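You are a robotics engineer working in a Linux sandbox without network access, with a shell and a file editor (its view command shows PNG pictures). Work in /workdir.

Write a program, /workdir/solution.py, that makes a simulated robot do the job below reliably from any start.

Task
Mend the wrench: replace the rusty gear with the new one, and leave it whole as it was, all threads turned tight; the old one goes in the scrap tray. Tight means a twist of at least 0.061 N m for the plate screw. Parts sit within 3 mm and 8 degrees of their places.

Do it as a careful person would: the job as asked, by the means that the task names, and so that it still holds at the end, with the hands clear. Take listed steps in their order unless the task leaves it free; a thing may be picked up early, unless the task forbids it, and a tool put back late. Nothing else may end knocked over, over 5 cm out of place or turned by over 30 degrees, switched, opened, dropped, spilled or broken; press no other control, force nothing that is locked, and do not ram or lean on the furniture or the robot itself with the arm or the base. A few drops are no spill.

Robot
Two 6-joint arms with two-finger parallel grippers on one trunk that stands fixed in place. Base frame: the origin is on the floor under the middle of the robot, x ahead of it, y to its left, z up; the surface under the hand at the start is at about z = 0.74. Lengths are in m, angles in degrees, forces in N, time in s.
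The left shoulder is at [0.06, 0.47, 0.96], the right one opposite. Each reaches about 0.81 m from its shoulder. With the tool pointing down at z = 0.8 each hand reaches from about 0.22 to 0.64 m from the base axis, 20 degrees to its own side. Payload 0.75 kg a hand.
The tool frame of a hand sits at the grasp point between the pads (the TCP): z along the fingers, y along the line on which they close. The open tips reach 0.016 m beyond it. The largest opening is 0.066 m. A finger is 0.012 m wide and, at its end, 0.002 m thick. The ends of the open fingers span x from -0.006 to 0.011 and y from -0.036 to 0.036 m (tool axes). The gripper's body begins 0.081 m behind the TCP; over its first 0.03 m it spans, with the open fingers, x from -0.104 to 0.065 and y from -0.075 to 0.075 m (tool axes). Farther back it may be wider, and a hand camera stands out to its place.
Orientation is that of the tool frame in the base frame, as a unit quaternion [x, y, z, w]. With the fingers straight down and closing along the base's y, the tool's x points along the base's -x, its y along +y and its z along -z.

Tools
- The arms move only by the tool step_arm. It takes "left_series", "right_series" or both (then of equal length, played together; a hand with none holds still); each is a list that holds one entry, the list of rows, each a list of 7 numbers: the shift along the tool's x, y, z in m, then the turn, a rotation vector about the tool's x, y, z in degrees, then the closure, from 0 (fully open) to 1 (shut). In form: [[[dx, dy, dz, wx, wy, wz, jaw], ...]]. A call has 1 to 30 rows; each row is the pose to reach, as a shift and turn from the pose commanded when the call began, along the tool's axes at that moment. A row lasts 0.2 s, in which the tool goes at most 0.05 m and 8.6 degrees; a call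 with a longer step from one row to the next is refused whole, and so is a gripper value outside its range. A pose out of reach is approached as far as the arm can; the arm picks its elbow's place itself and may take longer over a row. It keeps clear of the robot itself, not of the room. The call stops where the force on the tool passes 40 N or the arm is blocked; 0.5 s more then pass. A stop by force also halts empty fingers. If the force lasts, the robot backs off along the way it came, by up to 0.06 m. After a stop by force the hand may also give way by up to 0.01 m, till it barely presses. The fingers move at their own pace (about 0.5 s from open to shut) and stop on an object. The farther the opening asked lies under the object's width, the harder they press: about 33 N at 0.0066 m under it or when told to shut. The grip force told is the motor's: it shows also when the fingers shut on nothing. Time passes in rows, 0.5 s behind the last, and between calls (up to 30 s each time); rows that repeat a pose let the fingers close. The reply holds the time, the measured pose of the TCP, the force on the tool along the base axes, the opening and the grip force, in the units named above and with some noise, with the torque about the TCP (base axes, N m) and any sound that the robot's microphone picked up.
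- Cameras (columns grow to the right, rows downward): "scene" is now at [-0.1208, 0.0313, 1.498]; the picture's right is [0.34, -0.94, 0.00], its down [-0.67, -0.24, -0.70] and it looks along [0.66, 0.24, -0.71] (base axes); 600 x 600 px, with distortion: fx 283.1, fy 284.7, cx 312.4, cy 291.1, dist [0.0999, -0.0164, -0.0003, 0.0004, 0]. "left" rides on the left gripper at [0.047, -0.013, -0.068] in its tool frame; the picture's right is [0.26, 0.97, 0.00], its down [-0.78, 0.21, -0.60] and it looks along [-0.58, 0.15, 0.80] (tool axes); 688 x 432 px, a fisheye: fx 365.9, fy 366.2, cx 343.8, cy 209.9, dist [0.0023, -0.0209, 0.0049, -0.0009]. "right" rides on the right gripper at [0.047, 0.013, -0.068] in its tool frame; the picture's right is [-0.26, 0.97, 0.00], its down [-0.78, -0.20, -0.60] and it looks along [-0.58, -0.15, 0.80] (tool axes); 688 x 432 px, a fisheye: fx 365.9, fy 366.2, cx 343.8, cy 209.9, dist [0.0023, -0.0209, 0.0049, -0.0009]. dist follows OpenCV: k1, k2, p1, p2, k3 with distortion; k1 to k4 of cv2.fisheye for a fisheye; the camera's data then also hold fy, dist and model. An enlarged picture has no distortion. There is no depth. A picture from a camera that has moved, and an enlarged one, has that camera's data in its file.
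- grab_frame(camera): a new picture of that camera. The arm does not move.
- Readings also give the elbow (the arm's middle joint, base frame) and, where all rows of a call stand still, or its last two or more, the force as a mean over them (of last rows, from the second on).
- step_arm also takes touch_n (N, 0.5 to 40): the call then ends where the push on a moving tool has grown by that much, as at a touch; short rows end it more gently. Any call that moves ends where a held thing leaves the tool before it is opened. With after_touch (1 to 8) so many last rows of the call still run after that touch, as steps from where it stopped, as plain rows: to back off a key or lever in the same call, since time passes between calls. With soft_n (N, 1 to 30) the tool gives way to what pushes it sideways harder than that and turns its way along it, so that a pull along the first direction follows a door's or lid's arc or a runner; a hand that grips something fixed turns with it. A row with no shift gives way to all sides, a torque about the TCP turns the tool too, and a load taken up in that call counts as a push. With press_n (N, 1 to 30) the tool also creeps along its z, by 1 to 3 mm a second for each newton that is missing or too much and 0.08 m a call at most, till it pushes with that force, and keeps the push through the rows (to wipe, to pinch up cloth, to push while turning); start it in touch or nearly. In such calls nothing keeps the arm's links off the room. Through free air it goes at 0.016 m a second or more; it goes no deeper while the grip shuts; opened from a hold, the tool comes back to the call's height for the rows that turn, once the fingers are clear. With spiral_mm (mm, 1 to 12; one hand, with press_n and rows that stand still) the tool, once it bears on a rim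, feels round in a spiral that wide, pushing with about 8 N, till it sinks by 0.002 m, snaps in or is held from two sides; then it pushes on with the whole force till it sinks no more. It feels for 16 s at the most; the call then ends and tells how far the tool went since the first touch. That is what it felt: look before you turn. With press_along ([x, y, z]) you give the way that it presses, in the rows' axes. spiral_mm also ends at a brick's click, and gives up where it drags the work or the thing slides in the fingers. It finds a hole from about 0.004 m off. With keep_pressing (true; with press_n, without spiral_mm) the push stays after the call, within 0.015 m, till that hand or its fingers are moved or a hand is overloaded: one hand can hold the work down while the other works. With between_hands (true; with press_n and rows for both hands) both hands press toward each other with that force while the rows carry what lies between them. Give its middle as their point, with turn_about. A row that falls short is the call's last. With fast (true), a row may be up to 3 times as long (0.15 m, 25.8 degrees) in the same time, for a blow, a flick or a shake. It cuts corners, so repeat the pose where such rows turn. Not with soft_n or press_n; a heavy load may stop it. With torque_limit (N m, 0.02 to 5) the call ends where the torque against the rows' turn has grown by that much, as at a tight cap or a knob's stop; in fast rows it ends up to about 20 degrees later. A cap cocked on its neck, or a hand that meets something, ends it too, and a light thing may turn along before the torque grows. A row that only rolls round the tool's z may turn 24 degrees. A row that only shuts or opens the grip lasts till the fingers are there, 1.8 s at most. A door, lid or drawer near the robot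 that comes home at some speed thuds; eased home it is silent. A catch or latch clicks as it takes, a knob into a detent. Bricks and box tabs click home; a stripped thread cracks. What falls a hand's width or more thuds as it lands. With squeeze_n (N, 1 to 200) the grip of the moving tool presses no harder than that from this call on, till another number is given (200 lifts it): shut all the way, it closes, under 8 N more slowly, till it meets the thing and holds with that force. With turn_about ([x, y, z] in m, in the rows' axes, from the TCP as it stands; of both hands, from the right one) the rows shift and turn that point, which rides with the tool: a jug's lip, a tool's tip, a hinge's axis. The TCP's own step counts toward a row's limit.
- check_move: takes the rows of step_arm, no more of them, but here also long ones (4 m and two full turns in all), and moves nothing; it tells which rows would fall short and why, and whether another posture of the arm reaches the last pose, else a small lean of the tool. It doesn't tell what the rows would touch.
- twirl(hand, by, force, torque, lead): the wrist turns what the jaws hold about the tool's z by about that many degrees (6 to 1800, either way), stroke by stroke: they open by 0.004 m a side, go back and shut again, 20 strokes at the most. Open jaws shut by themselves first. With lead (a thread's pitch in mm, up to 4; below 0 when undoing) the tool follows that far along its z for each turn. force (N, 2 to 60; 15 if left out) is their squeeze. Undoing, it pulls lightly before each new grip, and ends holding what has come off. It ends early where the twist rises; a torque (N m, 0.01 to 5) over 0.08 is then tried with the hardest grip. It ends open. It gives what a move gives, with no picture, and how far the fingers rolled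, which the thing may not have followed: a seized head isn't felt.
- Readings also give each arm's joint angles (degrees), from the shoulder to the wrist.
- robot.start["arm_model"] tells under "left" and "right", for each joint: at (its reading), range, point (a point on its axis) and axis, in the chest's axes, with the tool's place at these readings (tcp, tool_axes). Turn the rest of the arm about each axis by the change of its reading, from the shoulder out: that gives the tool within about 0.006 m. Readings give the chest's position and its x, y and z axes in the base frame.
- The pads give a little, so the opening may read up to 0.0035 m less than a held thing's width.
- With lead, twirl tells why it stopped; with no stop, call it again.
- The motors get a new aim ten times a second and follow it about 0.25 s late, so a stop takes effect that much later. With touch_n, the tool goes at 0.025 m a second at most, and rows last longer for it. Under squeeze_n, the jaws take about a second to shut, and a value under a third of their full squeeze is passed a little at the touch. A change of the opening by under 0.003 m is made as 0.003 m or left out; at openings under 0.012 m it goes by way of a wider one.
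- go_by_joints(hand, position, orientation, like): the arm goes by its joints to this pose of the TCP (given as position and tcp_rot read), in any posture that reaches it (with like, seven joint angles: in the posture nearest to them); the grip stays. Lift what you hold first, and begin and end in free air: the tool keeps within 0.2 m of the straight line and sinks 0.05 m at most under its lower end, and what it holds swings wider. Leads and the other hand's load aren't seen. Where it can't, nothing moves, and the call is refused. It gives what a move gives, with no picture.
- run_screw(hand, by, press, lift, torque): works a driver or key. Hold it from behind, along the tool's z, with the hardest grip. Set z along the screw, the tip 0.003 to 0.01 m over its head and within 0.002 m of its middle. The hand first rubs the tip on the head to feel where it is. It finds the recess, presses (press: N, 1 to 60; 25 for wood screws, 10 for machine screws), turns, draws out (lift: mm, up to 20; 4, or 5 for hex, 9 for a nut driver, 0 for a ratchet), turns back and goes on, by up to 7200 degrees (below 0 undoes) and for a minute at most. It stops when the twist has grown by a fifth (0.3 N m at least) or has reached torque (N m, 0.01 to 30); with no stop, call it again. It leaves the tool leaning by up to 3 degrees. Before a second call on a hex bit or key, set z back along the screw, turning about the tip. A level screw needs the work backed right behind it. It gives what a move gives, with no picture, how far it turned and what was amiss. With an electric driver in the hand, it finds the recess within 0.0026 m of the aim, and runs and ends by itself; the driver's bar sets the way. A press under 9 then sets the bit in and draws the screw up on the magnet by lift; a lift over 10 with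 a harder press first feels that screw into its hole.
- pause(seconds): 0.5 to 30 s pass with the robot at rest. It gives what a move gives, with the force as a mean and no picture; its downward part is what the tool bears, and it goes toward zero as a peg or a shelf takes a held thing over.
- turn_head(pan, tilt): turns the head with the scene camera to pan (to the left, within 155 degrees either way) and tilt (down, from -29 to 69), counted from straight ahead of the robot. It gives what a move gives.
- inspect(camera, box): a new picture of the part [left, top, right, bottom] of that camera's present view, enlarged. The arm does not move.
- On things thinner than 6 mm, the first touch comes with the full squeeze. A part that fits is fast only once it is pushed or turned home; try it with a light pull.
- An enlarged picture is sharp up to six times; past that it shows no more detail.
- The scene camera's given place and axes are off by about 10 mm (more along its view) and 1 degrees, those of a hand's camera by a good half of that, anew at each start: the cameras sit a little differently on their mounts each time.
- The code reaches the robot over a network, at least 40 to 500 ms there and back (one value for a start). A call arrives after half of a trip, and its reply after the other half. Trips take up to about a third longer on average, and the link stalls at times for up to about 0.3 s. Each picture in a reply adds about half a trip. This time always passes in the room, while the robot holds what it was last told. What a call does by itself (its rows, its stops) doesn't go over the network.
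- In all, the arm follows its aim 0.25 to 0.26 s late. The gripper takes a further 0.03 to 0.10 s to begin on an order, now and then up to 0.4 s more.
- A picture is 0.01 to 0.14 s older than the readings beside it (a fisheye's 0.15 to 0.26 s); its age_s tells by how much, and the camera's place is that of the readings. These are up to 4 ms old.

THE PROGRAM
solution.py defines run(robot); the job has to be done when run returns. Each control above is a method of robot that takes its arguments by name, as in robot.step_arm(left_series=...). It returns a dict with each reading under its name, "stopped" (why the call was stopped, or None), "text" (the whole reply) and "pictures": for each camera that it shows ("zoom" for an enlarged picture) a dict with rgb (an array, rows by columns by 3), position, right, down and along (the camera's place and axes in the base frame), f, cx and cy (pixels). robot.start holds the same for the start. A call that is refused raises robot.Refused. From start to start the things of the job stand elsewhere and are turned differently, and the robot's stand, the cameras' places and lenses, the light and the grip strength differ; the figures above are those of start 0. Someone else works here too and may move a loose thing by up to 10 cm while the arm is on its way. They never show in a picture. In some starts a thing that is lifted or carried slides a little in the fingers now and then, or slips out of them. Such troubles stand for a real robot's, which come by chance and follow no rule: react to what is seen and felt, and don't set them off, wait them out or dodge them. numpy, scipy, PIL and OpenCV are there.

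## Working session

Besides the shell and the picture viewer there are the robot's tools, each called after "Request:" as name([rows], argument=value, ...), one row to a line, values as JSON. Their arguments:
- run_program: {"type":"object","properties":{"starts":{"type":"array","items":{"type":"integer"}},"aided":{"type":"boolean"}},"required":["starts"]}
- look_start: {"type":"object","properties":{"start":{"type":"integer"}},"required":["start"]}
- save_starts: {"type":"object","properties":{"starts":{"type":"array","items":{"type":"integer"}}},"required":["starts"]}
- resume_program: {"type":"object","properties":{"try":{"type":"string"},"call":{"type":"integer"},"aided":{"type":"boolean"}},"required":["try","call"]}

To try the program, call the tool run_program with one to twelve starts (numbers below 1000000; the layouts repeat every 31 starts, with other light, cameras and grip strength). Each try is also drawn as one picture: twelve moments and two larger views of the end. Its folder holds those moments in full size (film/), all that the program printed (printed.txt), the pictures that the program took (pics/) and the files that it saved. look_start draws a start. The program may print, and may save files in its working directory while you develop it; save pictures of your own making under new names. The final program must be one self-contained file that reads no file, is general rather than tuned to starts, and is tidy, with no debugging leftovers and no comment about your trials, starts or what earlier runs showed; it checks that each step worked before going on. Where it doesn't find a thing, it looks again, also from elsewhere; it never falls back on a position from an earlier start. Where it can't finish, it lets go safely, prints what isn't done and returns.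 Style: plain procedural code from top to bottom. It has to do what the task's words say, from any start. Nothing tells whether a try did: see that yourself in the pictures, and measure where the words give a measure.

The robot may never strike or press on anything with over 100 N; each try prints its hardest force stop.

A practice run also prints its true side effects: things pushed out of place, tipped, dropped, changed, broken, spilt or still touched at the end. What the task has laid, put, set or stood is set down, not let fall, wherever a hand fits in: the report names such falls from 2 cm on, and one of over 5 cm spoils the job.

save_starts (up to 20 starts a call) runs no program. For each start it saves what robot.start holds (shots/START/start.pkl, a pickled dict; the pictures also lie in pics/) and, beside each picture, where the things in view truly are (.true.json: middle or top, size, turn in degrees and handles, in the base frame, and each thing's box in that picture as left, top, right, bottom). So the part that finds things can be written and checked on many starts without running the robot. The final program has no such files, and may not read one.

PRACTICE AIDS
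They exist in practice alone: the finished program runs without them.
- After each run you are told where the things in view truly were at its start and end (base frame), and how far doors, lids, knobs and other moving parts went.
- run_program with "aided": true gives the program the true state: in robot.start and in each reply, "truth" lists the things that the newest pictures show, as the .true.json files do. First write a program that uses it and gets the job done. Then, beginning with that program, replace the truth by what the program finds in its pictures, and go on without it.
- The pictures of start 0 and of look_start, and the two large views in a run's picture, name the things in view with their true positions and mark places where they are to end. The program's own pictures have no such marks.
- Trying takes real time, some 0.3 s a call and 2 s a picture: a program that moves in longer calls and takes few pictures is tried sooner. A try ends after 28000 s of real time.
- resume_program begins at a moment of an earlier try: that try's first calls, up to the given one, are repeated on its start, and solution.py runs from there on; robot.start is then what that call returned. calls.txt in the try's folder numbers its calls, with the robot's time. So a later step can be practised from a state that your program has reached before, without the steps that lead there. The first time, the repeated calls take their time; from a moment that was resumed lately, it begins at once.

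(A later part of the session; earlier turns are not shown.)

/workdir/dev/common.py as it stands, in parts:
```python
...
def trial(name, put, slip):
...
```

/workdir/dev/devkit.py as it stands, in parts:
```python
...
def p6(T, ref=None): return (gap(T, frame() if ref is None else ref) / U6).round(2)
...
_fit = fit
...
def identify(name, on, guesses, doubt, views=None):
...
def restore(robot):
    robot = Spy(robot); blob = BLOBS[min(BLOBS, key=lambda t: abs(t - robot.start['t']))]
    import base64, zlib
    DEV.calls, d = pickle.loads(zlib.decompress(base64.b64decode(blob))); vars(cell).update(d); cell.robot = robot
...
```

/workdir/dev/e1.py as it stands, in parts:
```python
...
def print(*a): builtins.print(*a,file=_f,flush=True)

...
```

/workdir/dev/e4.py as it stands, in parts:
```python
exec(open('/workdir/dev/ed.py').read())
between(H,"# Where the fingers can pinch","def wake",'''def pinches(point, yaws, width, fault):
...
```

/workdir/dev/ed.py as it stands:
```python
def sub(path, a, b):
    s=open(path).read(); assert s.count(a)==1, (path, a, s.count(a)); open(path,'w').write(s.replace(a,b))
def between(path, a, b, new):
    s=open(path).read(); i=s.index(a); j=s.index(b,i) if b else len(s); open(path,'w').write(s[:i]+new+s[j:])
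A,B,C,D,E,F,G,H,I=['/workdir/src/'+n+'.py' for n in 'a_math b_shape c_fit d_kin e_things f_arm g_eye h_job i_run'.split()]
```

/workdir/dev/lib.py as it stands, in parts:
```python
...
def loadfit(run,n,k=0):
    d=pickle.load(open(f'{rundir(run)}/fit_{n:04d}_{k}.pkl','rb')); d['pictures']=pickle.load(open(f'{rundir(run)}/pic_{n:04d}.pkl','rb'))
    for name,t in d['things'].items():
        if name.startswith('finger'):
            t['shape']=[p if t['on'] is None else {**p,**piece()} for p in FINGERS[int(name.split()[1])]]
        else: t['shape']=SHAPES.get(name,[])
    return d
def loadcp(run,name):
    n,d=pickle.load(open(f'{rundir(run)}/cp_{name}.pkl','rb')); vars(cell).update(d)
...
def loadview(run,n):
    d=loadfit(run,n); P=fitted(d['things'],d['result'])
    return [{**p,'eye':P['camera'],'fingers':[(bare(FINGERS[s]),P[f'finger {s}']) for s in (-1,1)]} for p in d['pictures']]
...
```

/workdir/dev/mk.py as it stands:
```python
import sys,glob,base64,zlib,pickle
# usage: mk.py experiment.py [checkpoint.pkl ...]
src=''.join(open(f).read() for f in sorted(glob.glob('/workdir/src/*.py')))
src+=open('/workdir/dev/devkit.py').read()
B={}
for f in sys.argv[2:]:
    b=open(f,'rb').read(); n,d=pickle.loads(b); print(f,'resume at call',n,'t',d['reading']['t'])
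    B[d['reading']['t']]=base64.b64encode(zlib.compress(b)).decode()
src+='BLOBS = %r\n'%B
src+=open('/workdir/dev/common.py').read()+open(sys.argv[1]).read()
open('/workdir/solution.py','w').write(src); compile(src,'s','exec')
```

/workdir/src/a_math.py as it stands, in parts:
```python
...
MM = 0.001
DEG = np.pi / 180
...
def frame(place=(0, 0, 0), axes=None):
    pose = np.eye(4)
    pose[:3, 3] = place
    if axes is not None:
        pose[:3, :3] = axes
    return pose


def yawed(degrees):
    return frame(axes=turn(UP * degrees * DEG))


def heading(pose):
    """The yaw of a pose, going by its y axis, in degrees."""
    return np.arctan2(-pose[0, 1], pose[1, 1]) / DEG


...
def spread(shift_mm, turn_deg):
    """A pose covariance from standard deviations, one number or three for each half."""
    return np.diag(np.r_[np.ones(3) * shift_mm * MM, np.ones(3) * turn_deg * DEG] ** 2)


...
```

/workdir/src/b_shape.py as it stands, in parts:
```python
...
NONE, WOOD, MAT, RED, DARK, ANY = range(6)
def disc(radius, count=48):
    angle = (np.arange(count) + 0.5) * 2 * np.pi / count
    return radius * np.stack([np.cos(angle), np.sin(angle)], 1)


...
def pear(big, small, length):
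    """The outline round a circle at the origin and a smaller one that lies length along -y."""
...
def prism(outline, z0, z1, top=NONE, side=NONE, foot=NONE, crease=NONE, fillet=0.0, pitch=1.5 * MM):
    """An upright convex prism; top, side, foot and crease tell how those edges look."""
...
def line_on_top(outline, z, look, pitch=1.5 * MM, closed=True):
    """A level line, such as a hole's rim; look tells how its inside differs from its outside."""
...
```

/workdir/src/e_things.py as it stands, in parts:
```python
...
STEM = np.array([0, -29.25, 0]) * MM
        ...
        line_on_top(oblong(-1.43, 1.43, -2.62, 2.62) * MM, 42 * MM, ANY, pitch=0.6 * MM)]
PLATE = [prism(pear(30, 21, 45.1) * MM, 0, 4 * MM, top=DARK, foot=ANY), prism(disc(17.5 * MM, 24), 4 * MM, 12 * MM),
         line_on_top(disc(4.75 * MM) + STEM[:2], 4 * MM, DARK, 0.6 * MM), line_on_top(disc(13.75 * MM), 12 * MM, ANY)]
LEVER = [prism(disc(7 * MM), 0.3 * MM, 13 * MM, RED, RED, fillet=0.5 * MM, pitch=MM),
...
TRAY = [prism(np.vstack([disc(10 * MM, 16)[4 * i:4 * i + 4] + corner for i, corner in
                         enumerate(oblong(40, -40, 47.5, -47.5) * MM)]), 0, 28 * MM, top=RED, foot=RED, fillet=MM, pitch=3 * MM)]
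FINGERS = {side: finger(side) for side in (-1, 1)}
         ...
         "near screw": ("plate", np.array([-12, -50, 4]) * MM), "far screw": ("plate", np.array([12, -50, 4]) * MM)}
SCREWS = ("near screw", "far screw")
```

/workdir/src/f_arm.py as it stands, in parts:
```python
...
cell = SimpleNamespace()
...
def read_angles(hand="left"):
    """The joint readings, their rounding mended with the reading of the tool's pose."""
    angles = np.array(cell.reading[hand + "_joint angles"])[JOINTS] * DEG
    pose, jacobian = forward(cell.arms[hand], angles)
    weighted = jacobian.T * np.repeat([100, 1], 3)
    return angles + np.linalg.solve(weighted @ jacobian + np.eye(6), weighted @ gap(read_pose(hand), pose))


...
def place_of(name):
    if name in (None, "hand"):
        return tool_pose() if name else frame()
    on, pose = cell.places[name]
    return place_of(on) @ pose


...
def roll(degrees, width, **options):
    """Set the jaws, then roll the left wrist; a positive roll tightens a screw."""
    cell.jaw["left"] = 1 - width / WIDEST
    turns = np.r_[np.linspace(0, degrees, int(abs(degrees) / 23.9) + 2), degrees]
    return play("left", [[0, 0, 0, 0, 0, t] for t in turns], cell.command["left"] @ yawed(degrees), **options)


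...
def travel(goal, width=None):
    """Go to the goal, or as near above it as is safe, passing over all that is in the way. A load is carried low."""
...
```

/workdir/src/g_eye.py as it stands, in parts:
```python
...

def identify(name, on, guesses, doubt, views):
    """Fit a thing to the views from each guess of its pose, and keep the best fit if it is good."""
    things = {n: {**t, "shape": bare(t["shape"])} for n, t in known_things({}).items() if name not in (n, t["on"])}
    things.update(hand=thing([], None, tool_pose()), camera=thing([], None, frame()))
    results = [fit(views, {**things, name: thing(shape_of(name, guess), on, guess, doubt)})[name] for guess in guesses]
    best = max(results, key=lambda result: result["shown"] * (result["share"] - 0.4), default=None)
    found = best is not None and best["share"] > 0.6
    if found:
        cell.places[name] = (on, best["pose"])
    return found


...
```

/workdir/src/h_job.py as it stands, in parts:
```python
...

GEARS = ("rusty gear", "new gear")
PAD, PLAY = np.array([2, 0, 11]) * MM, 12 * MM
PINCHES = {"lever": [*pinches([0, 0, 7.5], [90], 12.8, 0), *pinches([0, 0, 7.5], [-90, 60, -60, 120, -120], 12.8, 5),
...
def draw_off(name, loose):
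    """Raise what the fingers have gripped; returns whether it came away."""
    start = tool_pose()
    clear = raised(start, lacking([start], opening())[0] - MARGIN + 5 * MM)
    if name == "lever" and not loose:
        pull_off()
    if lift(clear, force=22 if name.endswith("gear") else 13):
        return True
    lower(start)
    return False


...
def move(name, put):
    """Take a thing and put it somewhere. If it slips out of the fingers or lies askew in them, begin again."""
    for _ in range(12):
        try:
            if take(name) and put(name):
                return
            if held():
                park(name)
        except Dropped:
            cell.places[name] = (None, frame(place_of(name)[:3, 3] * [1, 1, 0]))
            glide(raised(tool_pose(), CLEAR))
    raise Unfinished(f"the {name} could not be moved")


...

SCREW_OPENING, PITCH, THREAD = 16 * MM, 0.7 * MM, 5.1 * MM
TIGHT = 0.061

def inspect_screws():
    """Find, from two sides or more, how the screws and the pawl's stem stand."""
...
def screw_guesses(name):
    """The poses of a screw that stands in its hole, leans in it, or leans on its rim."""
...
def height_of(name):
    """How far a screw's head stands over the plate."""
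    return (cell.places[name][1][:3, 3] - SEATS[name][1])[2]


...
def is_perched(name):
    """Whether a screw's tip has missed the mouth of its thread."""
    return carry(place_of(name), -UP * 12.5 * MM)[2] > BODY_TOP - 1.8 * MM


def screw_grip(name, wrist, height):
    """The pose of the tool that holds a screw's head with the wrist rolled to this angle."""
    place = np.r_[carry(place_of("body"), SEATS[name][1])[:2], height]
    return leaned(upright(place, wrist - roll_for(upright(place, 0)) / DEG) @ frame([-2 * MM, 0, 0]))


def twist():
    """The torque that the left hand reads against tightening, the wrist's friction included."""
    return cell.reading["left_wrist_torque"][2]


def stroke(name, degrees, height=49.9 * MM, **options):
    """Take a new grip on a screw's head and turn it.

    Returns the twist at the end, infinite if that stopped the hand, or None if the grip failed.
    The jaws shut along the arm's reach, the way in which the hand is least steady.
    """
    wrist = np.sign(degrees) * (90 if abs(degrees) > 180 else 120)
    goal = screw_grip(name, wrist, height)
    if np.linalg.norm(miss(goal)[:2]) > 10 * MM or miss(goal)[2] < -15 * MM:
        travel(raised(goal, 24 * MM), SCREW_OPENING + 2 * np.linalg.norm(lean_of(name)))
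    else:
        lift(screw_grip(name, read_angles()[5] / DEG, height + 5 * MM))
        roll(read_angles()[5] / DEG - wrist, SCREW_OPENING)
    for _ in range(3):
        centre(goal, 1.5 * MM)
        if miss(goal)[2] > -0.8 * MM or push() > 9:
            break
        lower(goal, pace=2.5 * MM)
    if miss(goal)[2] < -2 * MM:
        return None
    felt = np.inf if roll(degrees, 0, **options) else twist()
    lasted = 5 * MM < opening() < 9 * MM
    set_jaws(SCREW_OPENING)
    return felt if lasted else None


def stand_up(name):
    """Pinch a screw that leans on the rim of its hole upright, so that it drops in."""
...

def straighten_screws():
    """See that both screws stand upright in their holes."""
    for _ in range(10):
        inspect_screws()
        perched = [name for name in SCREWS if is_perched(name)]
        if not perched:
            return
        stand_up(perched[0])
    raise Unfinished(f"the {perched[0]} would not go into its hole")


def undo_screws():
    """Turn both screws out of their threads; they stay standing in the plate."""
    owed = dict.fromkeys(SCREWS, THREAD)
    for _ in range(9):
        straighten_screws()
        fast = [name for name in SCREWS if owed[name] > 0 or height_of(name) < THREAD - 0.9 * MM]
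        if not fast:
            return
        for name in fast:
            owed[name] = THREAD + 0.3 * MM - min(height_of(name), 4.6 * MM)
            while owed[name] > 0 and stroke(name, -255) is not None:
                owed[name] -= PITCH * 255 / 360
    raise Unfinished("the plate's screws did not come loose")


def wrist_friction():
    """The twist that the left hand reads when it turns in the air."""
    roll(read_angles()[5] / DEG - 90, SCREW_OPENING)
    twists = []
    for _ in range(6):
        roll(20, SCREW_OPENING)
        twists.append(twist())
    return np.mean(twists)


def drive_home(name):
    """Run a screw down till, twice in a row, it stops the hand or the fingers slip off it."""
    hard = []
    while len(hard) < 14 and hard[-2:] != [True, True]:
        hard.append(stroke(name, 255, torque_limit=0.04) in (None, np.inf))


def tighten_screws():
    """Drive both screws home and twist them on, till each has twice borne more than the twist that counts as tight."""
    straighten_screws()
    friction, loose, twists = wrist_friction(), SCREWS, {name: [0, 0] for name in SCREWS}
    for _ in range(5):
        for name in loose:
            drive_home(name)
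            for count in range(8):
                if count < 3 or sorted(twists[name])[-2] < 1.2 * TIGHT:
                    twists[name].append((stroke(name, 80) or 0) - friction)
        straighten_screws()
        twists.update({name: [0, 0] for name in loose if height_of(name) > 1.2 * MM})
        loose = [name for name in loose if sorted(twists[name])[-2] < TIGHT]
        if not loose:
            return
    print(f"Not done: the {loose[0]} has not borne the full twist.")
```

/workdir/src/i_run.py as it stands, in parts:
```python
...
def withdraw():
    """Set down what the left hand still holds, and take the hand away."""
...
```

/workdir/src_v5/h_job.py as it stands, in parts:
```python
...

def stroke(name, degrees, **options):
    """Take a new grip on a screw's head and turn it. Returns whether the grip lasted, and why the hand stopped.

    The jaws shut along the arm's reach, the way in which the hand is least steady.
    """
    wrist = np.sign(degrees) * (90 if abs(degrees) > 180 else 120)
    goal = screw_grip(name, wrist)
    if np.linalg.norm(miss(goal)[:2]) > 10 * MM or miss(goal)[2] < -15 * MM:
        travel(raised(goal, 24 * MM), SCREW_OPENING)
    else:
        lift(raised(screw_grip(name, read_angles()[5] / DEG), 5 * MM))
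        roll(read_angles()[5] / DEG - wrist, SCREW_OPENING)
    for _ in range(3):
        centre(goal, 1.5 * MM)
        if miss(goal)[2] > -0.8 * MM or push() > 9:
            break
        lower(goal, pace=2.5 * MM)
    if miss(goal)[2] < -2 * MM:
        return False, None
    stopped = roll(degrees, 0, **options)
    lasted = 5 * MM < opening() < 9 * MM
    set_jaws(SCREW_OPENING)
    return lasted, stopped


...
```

View /workdir/pics/m.png

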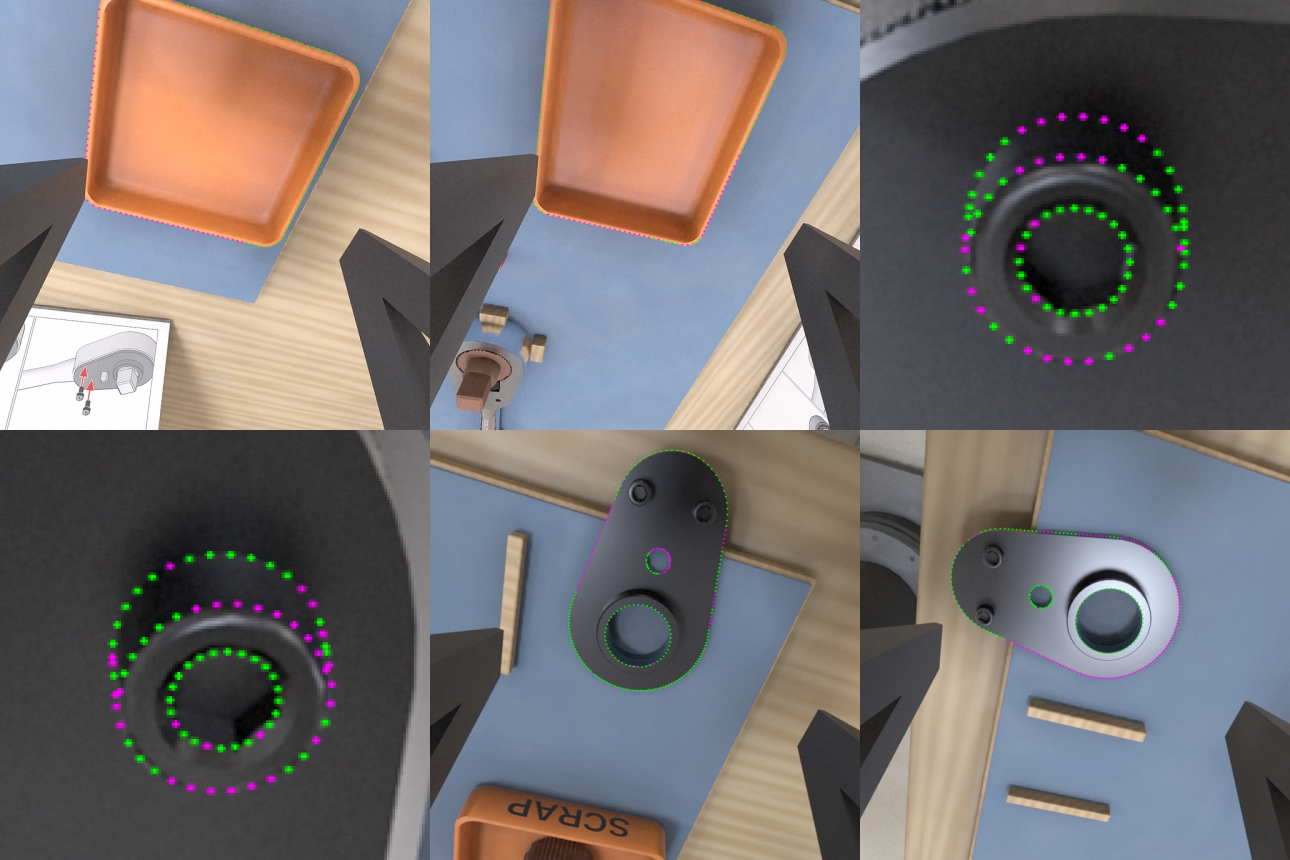

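```bash
cd /workdir; cat > dev/t63.py <<'E'
exec(open('/workdir/dev/lib.py').read())
import re
P2=[prism(pear(30, 21, 45.1) * MM, 0, 4 * MM, top=ANY, foot=ANY), prism(disc(17.5 * MM, 24), 4 * MM, 12 * MM),
         line_on_top(disc(4.75 * MM) + STEM[:2], 4 * MM, ANY, 0.6 * MM), line_on_top(disc(13.75 * MM), 12 * MM, ANY)]
R={}
for f in sorted(glob.glob('runs/03[2-6]*/log.txt')):
    for l in open(f,errors='ignore'):
        m=re.match(r'\[(\d+)\] +plate on (hand|body|None)',l)
        if not m or (m[2]=='body' and int(m[1])%3): continue
        d=loadfit(f.split('/')[1],int(m[1])); a=d['result']['plate']
        if not a['shown']: continue
        d['things']['plate']['shape']=P2; b=_fit(d['pictures'],d['things'])['plate']
        R.setdefault(m[2],[]).append([100*a['share'],100*b['share'],*np.abs(p6(b['pose'],a['pose']))])
for k,v in R.items(): v=np.array(v); print(k,len(v),'min',v.min(0)[:2],'med',np.median(v,0),'max',v.max(0)[2:])
# screws: share where there is none
log=lambda *a:print(a[2],a[-1],end='; ')
loadcp('034_start9','lever')
for ns in ((88,92),(314,318)):
    V=[loadview('034_start9',n)[-1] for n in ns]
    for sh in ([12,-6,0],[-2,14,0],[12,20.75,0]):
        identify('near screw','plate',[frame(np.array(sh)*MM)@g for g in screw_guesses('near screw')],spread(.8,4),V); loadcp('034_start9','lever')
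E
python3 dev/t63.py
```

```text
hand 15 min [68.26 83.66] med [85.57 92.86  0.    0.    0.02  0.02  0.01  0.02] max [0.01 0.01 0.06 0.05 0.07 0.09]
None 8 min [71.79 85.07] med [86.09 91.7   0.01  0.    0.    0.    0.    0.01] max [0.15 0.1  0.   0.   0.   0.15]
body 28 min [85.02 85.02] med [88.65 88.76  0.    0.    0.    0.    0.    0.  ] max [0.02 0.01 0.   0.   0.   0.04]
False 21%/205; False 16%/199; False 50%/95; False 29%/220; False 18%/185; False 49%/97; 
```

```bash
cd /workdir; cat > dev/e5.py <<'EOF'
exec(open('/workdir/dev/ed.py').read())
sub(E,"top=RED, foot=RED, fillet=MM","top=WOOD, foot=WOOD, fillet=MM")
sub(E,"0, 4 * MM, top=DARK, foot=ANY)","0, 4 * MM, top=ANY, foot=ANY)")
sub(E,"STEM[:2], 4 * MM, DARK,","STEM[:2], 4 * MM, ANY,")
for f in (B,C,E):
    s=open(f).read().replace('WOOD','WARM'); open(f,'w').write(s)
sub(G,"def identify(name, on, guesses, doubt, views):","def identify(name, on, guesses, doubt, views):")
sub(G,'''    best = max(results, key=lambda result: result["shown"] * (result["share"] - 0.4), default=None)
    found = best is not None and best["share"] > 0.6
    if found:
        cell.places[name] = (on, best["pose"])
    return found
''','''    good = [r for r in results if r["shown"] > 35 * len(views) and r["share"] > (0.5 if name in SCREWS else 0.6)]
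    if good:
        cell.places[name] = (on, max(good, key=lambda r: r["shown"] * (r["share"] - 0.4))["pose"])
    return bool(good)
''')
sub(H,"frame(place_of(name)[:3, 3] * [1, 1, 0]))","frame(place_of(name)[:3, 3] * [1, 1, 0]) @ yawed(heading(place_of(name))))")
between(H,'def straighten_screws','def undo_screws','''def straighten_screws():
    """Stand both screws upright in their holes; returns whether they are."""
    for _ in range(8):
        inspect_screws()
        perched = [name for name in SCREWS if is_perched(name)]
        if not perched:
            return True
        stand_up(perched[0])
    return False


''')
between(H,'def tighten_screws',None,'''def tighten_screws():
    """Drive both screws home and twist them on, till each has twice borne more than the twist that counts as tight."""
    friction, twists = wrist_friction(), {}
    for _ in range(6):
        if not straighten_screws():
            move("plate", seat)
            continue
        twists.update({name: [0, 0] for name in SCREWS if name not in twists or height_of(name) > 1.2 * MM})
        loose = [name for name in SCREWS if sorted(twists[name])[-2] < TIGHT]
        if not loose:
            return
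        for name in loose:
            drive_home(name)
            for count in range(8):
                if count < 3 or sorted(twists[name])[-2] < 1.2 * TIGHT:
                    twists[name].append((stroke(name, 80) or 0) - friction)
    print("Not done: a plate screw has not borne the full twist.")
''')
sub(H,'''    roll(read_angles()[5] / DEG - 90, SCREW_OPENING)
    twists = []
''','''    travel(screw_grip(SCREWS[0], 120, 90 * MM), SCREW_OPENING)
    twists = []
''')
sub(H,"def stroke(name, degrees, height=49.9 * MM, **options):","def stroke(name, degrees, **options):")
sub(H,"    goal = screw_grip(name, wrist, height)\n","    goal = screw_grip(name, wrist, STROKE_HEIGHT)\n")
sub(H,"/ DEG, height + 5 * MM))","/ DEG, STROKE_HEIGHT + 5 * MM))")
sub(H,"SCREW_OPENING, PITCH, THREAD = 16 * MM, 0.7 * MM, 5.1 * MM\nTIGHT = 0.061","PITCH, THREAD, TIGHT = 0.7 * MM, 5.1 * MM, 0.061\nSCREW_OPENING, STROKE_HEIGHT = 16 * MM, 49.9 * MM")
sub(E,'SCREWS = ("near screw", "far screw")','SCREWS, GEARS = ("near screw", "far screw"), ("rusty gear", "new gear")')
sub(H,'GEARS = ("rusty gear", "new gear")\n','')
sub(H,'name.endswith("gear")','name in GEARS'); sub(G,'name.endswith("gear")','name in GEARS')
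EOF
python3 dev/e5.py; cat > dev/x27.py <<'E'
def undo_screws(): inspect_screws()
def run(robot):
    restore(robot)
    for put,slip in (('seat',100),('park',-25),('seat',135),('park',35),('seat',70),('park',55)):
        if not trial('plate',put,slip): break
    withdraw()
E
python3 dev/mk.py dev/x27.py runs/032_start35/cp_gear.pkl
```

```text
runs/032_start35/cp_gear.pkl resume at call 501 t 790.4
```

```bash
cd /workdir && ls && wc -l src/*.py && cat dev/x27.py && ls runs | tail -20
```

```text
dev
pics
runs
shots
solution.py
src
src_v1
src_v2
src_v3
src_v4
src_v5
src_v6
src_v7
start0
  100 src/a_math.py
  114 src/b_shape.py
  170 src/c_fit.py
   45 src/d_kin.py
   66 src/e_things.py
  386 src/f_arm.py
  247 src/g_eye.py
  514 src/h_job.py
   41 src/i_run.py
 1683 total
def undo_screws(): inspect_screws()
def run(robot):
    restore(robot)
    for put,slip in (('seat',100),('park',-25),('seat',135),('park',35),('seat',70),('park',55)):
        if not trial('plate',put,slip): break
    withdraw()
030_start0
030_start1
030_start2
030_start3
030_start4
030_start5
031_start0
031_start4
031_start7
031_start8
032_start35
032_start37
032_start39
032_start40
033_start0
033_start9
034_start0
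034_start9
035_start3
036_start39
```

```bash
cd /workdir && cat src/a_math.py src/b_shape.py src/c_fit.py
```

```text
from types import SimpleNamespace

import cv2
import numpy as np
from scipy.linalg import block_diag
from scipy.ndimage import gaussian_filter, gaussian_filter1d, map_coordinates, maximum_filter1d
from scipy.signal import fftconvolve
from scipy.spatial import ConvexHull, KDTree
from scipy.spatial.transform import Rotation

MM = 0.001
DEG = np.pi / 180
UP = np.array([0.0, 0.0, 1.0])


# ---------------------------------------------------------------- poses

def turn(vector):
    return Rotation.from_rotvec(vector).as_matrix()


def turn_vector(matrix):
    return Rotation.from_matrix(matrix[:3, :3]).as_rotvec()


def frame(place=(0, 0, 0), axes=None):
    pose = np.eye(4)
    pose[:3, 3] = place
    if axes is not None:
        pose[:3, :3] = axes
    return pose


def yawed(degrees):
    return frame(axes=turn(UP * degrees * DEG))


def heading(pose):
    """The yaw of a pose, going by its y axis, in degrees."""
    return np.arctan2(-pose[0, 1], pose[1, 1]) / DEG


def inverse(pose):
    return frame(-pose[:3, :3].T @ pose[:3, 3], pose[:3, :3].T)


def carry(pose, points):
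    return np.asarray(points, float) @ pose[:3, :3].T + pose[:3, 3]


def nudged(pose, step):
    """The pose shifted, and turned about its own origin, along its parent's axes."""
    return frame(pose[:3, 3] + step[:3], turn(step[3:]) @ pose[:3, :3])


def gap(goal, pose):
    """The step that nudges pose onto goal."""
    return np.r_[goal[:3, 3] - pose[:3, 3], turn_vector(goal[:3, :3] @ pose[:3, :3].T)]


def unit(vectors):
    return vectors / (np.linalg.norm(vectors, axis=-1, keepdims=True) + 1e-12)


def squared_up(axes):
    u, _, v = np.linalg.svd(axes)
    return u @ v


def spread(shift_mm, turn_deg):
    """A pose covariance from standard deviations, one number or three for each half."""
    return np.diag(np.r_[np.ones(3) * shift_mm * MM, np.ones(3) * turn_deg * DEG] ** 2)


# ---------------------------------------------------------------- cameras

def told_camera(picture):
    axes = np.array([picture["right"], picture["down"], picture["along"]]).T
    return frame(picture["position"], squared_up(axes))


def project(picture, points):
    """Pixels of points given in the camera's own axes."""
    x, y, z = np.moveaxis(np.asarray(points, float), -1, 0)
    k = picture.get("dist")
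    if picture.get("model") == "fisheye":
        r = np.hypot(x, y) + 1e-12
        angle = np.arctan2(r, z)
        scale = angle * np.polyval([k[3], k[2], k[1], k[0], 1], np.minimum(angle, 1.3) ** 2) / r
        x, y = x * scale, y * scale
    else:
        x, y = x / np.maximum(z, 1e-4), y / np.maximum(z, 1e-4)
        if k is not None:
            r2 = np.minimum(x * x + y * y, 3.0)
            scale = np.polyval([k[4], k[1], k[0], 1], r2)
            x, y = (x * scale + 2 * k[2] * x * y + k[3] * (r2 + 2 * x * x),
                    y * scale + 2 * k[3] * x * y + k[2] * (r2 + 2 * y * y))
    return np.stack([picture["f"] * x + picture["cx"] - 0.5,
                     picture.get("fy", picture["f"]) * y + picture["cy"] - 0.5], -1)


# ---------------------------------------------------------------- shapes
# A shape is a list of pieces. A piece has edge samples (point, tangent, the normals of the two
# faces that meet there, fillet, look as an outline, look as a crease) and may hide what is behind it.

NONE, WARM, MAT, RED, DARK, ANY = range(6)


def disc(radius, count=48):
    angle = (np.arange(count) + 0.5) * 2 * np.pi / count
    return radius * np.stack([np.cos(angle), np.sin(angle)], 1)


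def oblong(x0, x1, y0, y1):
    return np.array([[x0, y0], [x1, y0], [x1, y1], [x0, y1]])


def grid(x0, x1, y0, y1, z, pitch):
    return np.stack(np.broadcast_arrays(np.arange(x0, x1, pitch)[:, None], np.arange(y0, y1, pitch), z), -1)


def pear(big, small, length):
    """The outline round a circle at the origin and a smaller one that lies length along -y."""
    lean = np.arcsin((big - small) / length)
    upper = np.linspace(-lean, np.pi + lean, 40)
    lower = np.linspace(np.pi + lean, 2 * np.pi - lean, 30)
    return np.vstack([big * np.stack([np.cos(upper), np.sin(upper)], 1),
                      small * np.stack([np.cos(lower), np.sin(lower)], 1) - [0, length]])


def edge(a, b, first, second, outline, crease=NONE, fillet=0.0, pitch=1.5 * MM):
    a, b = np.asarray(a, float), np.asarray(b, float)
    count = int(np.linalg.norm(b - a) / pitch + 0.437) or 1
    points = a + (np.arange(count)[:, None] + 0.5) / count * (b - a)
    rest = np.r_[unit(b - a), first, second, fillet, outline, crease]
    return np.hstack([points, np.tile(rest, (count, 1))])


def piece(edges=(), corners=None):
    part = {"edges": np.vstack([np.zeros((0, 15)), *edges])}
    if corners is not None:
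        part.update(corners=corners, planes=np.unique(ConvexHull(corners).equations.round(7), axis=0),
                    middle=corners.mean(0), reach=np.linalg.norm(corners - corners.mean(0), axis=1).max())
    return part


def bare(shape):
    """The shape without edges: it only hides what is behind it."""
    return [{**part, **piece()} for part in shape]


def solids(shape):
    return [part for part in shape if "corners" in part]


def prism(outline, z0, z1, top=NONE, side=NONE, foot=NONE, crease=NONE, fillet=0.0, pitch=1.5 * MM):
    """An upright convex prism; top, side, foot and crease tell how those edges look."""
    along = unit(np.roll(outline, -1, 0) - outline)
    normal = np.stack([along[:, 1], -along[:, 0], 0 * along[:, 0]], 1)
    before = np.roll(normal, 1, 0)
    core = outline - fillet * ((normal + before) / (1 + np.sum(normal * before, 1))[:, None])[:, :2]
    low, high = z0 + fillet, z1 - fillet
    edges = []
    for a, b, n, m in zip(core, np.roll(core, -1, 0), normal, before):
        edges.append(edge([*a, high], [*b, high], UP, n, top, crease, fillet, pitch))
        edges.append(edge([*a, low], [*b, low], -UP, n, foot, NONE, fillet, pitch))
        edges.append(edge([*a, low], [*a, high], m, n, side, NONE, fillet, pitch))
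    edges = [e for e in edges if e[0, 13] or e[0, 14]]
    return piece(edges, np.array([[*p, z] for p in outline for z in (z0, z1)]))


def line_on_top(outline, z, look, pitch=1.5 * MM, closed=True):
    """A level line, such as a hole's rim; look tells how its inside differs from its outside."""
    edges = []
    for a, b in list(zip(outline, np.roll(outline, -1, 0)))[:None if closed else -1]:
        out = unit(np.array([b[1] - a[1], a[0] - b[0], 0]))
        edges.append(edge([*a, z], [*b, z], UP, unit(UP + 0.01 * out), NONE, look, 0.0, pitch))
    return piece(edges)


def facing_edges(shape, pose, eye):
    """The edge samples of a shape that face the eye: points, tangents, outward directions, looks."""
    table = np.vstack([p["edges"] for p in shape])
    points, tangent, first, second = (table[:, i:i + 3] for i in (0, 3, 6, 9))
    sight = unit(carry(inverse(pose), eye) - points)
    a, b = np.sum(sight * first, 1), np.sum(sight * second, 1)
    outline = (a > 0) != (b > 0)
    look = np.where(outline, table[:, 13], np.where(a > 0, table[:, 14], NONE)).astype(int)
    out = unit(np.cross(tangent, sight))
    out *= np.sign(np.sum(out * np.where(outline[:, None], first + second, second - first), 1))[:, None]
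    points = points + table[:, 12:13] * np.where(outline[:, None], out, unit(first + second))
    return carry(pose, points), tangent @ pose[:3, :3].T, out @ pose[:3, :3].T, look


def hidden(points, eye, shape, pose):
    """Which points lie behind the shape, seen from the eye."""
    back = inverse(pose)
    points, eye = carry(back, points), carry(back, eye)
    ray = eye - points
    sight = unit(ray)
    result = np.zeros(len(points), bool)
    for part in solids(shape):
        to_eye = eye - part["middle"]
        near = np.flatnonzero((sight @ to_eye) ** 2 > to_eye @ to_eye - part["reach"] ** 2)
        if not len(near):
            continue
        height = points[near] @ part["planes"][:, :3].T + part["planes"][:, 3]
        rate = ray[near] @ part["planes"][:, :3].T + 1e-15
        crossing = -height / rate
        enter = np.where(rate < 0, crossing, 0).max(1, initial=0)
        leave = np.where(rate > 0, crossing, 1).min(1, initial=1)
        result[near] |= enter < leave
    return result


# ---------------------------------------------------------------- fitting shapes to pictures

def edge_strength(strip, look):
    """How much each place along the strips (inside to outside) looks like the wanted edge, 0 to 1."""
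    slope = gaussian_filter1d(strip, 1.0, axis=1, order=1, mode="nearest")
    padded = np.pad(strip, ((0, 0), (3, 3), (0, 0)), mode="edge")
    inner, outer = padded[:, :-6] + 4, padded[:, 6:] + 4
    level = np.maximum(inner.mean(2), outer.mean(2)) + 12
    red, green, blue = np.moveaxis(slope, 2, 0)
    warm_in, warm_out = (np.log(c[..., 0] / c[..., 2]) for c in (inner, outer))
    red_in, red_out = (np.log(c[..., 0] / c[..., 1]) for c in (inner, outer))
    size = np.linalg.norm(slope, axis=2) / np.sqrt(3)
    choices = {WARM: (0.6 * (blue - red), (warm_in > 0.05) & (warm_out < 0.05)),
               MAT: (0.6 * (red - blue), (warm_in < -0.1) & (warm_out > warm_in + 0.2)),
               RED: (0.6 * (green - red), (red_in > 0.55) & (inner[..., 0] > 35)),
               DARK: (slope.mean(2), True), ANY: (size, True)}
    response = np.zeros(size.shape)
    strength = np.zeros(size.shape)
    for kind, (value, fits) in choices.items():
        rows = look == kind
        response[rows] = value[rows]
        contrast = np.maximum(value * fits / level, 0)[rows]
        strength[rows] = contrast ** 2 / (contrast ** 2 + 0.06 ** 2)
    return response, strength


def edge_candidates(image, pixels, normals, look, reach):
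    """For each sample, the offsets (px) and strengths of the likeliest edges along its normal."""
    steps = np.arange(-reach - 2, reach + 3)
    across = normals[:, ::-1] * [1, -1]
    strip = 0
    for aside in (-2, -1, 0, 1, 2):
        at = (pixels + aside * across)[:, None] + steps[:, None] * normals[:, None]
        strip = strip + cv2.remap(image, at.astype(np.float32), None, cv2.INTER_LINEAR,
                                  borderMode=cv2.BORDER_REPLICATE) / 5
    response, strength = edge_strength(strip, look)
    strength[(response < maximum_filter1d(response, 3, axis=1)) | (strength < 0.08)] = 0
    strength[:, :2] = strength[:, -2:] = 0
    best = np.clip(np.argsort(-strength, 1)[:, :4], 1, len(steps) - 2)
    left, mid, right = (np.take_along_axis(response, best + i, 1) for i in (-1, 0, 1))
    fine = np.clip(0.5 * (right - left) / np.maximum(2 * mid - left - right, 1e-6), -0.5, 0.5)
    return steps[best] + fine, np.take_along_axis(strength, best, 1)


def samples_in_view(picture, camera, shape, pose, blockers):
    """The edge samples that the picture should show, with their pixels, normals and pixel gradients."""
    if not shape:
        return None
    eye = camera[:3, 3]
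    points, tangent, out, look = facing_edges(shape, pose, eye)
    back = inverse(camera)
    pixels = project(picture, carry(back, points))
    size = np.array(picture["rgb"].shape[1::-1])
    index = np.flatnonzero((look != NONE) & np.all((pixels > 4) & (pixels < size - 5), 1)
                           & (carry(back, points)[:, 2] > 0.01))
    margin = np.linalg.norm(points[index] - eye, axis=1)[:, None] * 3 / picture["f"] * out[index]
    lifted = points[index] + 1.5 * MM * unit(eye - points[index])
    covered = np.zeros(len(index), bool)
    for other, other_pose in blockers:
        outside, inside = np.split(hidden(np.vstack([lifted + margin, lifted - margin]), eye, other, other_pose), 2)
        covered |= outside if other_pose is pose else outside | inside
    index = index[~covered]
    if not len(index):
        return None
    points, pixels = points[index], pixels[index]
    slopes = np.stack([project(picture, carry(back, points + 1e-5 * axis)) - pixels for axis in np.eye(3)], 2) / 1e-5
    normals = unit(np.einsum("nij,nj->ni", slopes, tangent[index]))[:, ::-1] * [1, -1]
    normals *= np.sign(np.einsum("ni,nij,nj->n", normals, slopes, out[index]))[:, None]
    keep = np.sort(np.unique(np.c_[pixels // 4, np.round(normals)].astype(int), axis=0, return_index=True)[1])
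    return {"points": points[keep], "pixels": pixels[keep], "normals": normals[keep],
            "look": look[index][keep], "gradient": np.einsum("ni,nij->nj", normals, slopes)[keep]}


def settle(rows, offsets, strengths, step, widths):
    """Soft matching of samples to edges, from wide to narrow; step is in units of the prior."""
    for width in widths:
        miss = offsets - (rows @ step)[:, None]
        weight = strengths * np.exp(-0.5 * (miss / width) ** 2)
        weight /= weight.sum(1, keepdims=True) + 0.25
        noise = max(2.0, width) ** 2
        normal = rows.T @ (rows * weight.sum(1)[:, None]) / noise + np.eye(len(step))
        step = np.linalg.solve(normal, rows.T @ (weight * offsets).sum(1) / noise)
    miss = offsets - (rows @ step)[:, None]
    match = (strengths * np.exp(-0.5 * (miss / widths[-1]) ** 2)).max(1)
    return step, normal, match


def best_step(rows, offsets, strengths, step, doubt):
    """The step that puts most samples on edges, tried from several draws of the prior."""
    widths = np.geomspace(max(doubt / 2, 1.5), 1.0, 9)
    starts = [step]
    if doubt > 3:
        draws = np.random.default_rng(0).normal(size=(1500, len(step)))
        some = slice(None, None, len(rows) // 250 + 1)
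        miss = offsets[some] - (draws @ rows[some].T)[:, :, None]
        score = (strengths[some] / (1 + (miss / (doubt / 4)) ** 2)).max(2).sum(1)
        starts += list(draws[np.argsort(-score)[:8]])
    results = [settle(rows, offsets, strengths, s, widths if i == 0 else widths[2:]) for i, s in enumerate(starts)]
    return max(results, key=lambda r: r[2].sum() - r[0] @ r[0])


def root_of(covariance):
    values, vectors = np.linalg.eigh(covariance)
    keep = values > 1e-12
    return vectors[:, keep] * np.sqrt(values[keep])


def poses_after(things, roots, step):
    """Each thing's pose on the board after the step, and the axes of what it is on."""
    poses, axes = {None: frame()}, {}
    while len(axes) < len(things):
        for name, thing in things.items():
            if name not in poses and thing["on"] in poses:
                poses[name] = poses[thing["on"]] @ nudged(thing["pose"], roots[name] @ step)
                axes[name] = poses[thing["on"]][:3, :3]
    return poses, axes


def pixel_slopes(seen, name, things, roots, poses, axes):
    """How the samples move across their edges with the step, if they are fixed to this thing."""
    rows = 0
    while name is not None:
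        lever = np.cross(seen["points"] - poses[name][:3, 3], seen["gradient"])
        rows = rows + np.hstack([seen["gradient"] @ axes[name], lever @ axes[name]]) @ roots[name]
        name = things[name]["on"]
    return rows


def fit(pictures, things):
    """Fit the poses of the things to pictures taken by the thing named "camera", or from their own "eye".

    A thing has a shape, the name of the thing it is on, its pose there and a doubt (covariance).
    Returns for each its pose and doubt, how many samples were shown, and the share that met an edge.
    """
    images = [p["rgb"].astype(np.float32) for p in pictures]
    roots = dict(zip(things, np.split(block_diag(*[root_of(t["doubt"]) for t in things.values()]), len(things))))
    step = np.zeros(roots["camera"].shape[1])
    normal, owners, match, doubt = np.eye(len(step)), np.array([""]), np.zeros(1), None
    for _ in range(7):
        poses, axes = poses_after(things, roots, step)
        blockers = [(t["shape"], poses[n]) for n, t in things.items() if t["shape"]]
        batches = []
        for picture, image in zip(pictures, images):
            for name, thing in things.items():
                seen = samples_in_view(picture, picture.get("eye", poses["camera"]), thing["shape"], poses[name],
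                                       blockers + picture.get("fingers", []))
                if seen:
                    rows, own = (pixel_slopes(seen, n, things, roots, poses, axes) for n in (name, "camera"))
                    batches.append((name, image, seen, rows - own))
        if not batches:
            break
        rows = np.vstack([b[3] for b in batches])
        owners = np.concatenate([[b[0]] * len(b[3]) for b in batches])
        doubts = [doubt or np.median(np.linalg.norm(b[3], axis=1)) for b in batches]
        found = [edge_candidates(image, seen["pixels"], seen["normals"], seen["look"], int(np.clip(2.5 * d, 5, 90)))
                 for (_, image, seen, _), d in zip(batches, doubts)]
        offsets = np.vstack([f[0] for f in found]) + (rows @ step)[:, None]
        before = step
        step, normal, match = best_step(rows, offsets, np.vstack([f[1] for f in found]), step, max(doubts))
        moved = np.abs(rows @ (step - before)).max()
        if moved < 1 and max(doubts) <= 3:
            break
        doubt = min(max(doubts) / 2, max(moved / 3, 2))
    covariance = np.linalg.inv(normal)
    return {name: {"pose": nudged(thing["pose"], roots[name] @ step),
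                   "doubt": roots[name] @ covariance @ roots[name].T,
                   "shown": int(np.sum(owners == name)),
                   "share": np.sum(match[owners == name] > 0.2) / max(np.sum(owners == name), 20)}
            for name, thing in things.items()}
```

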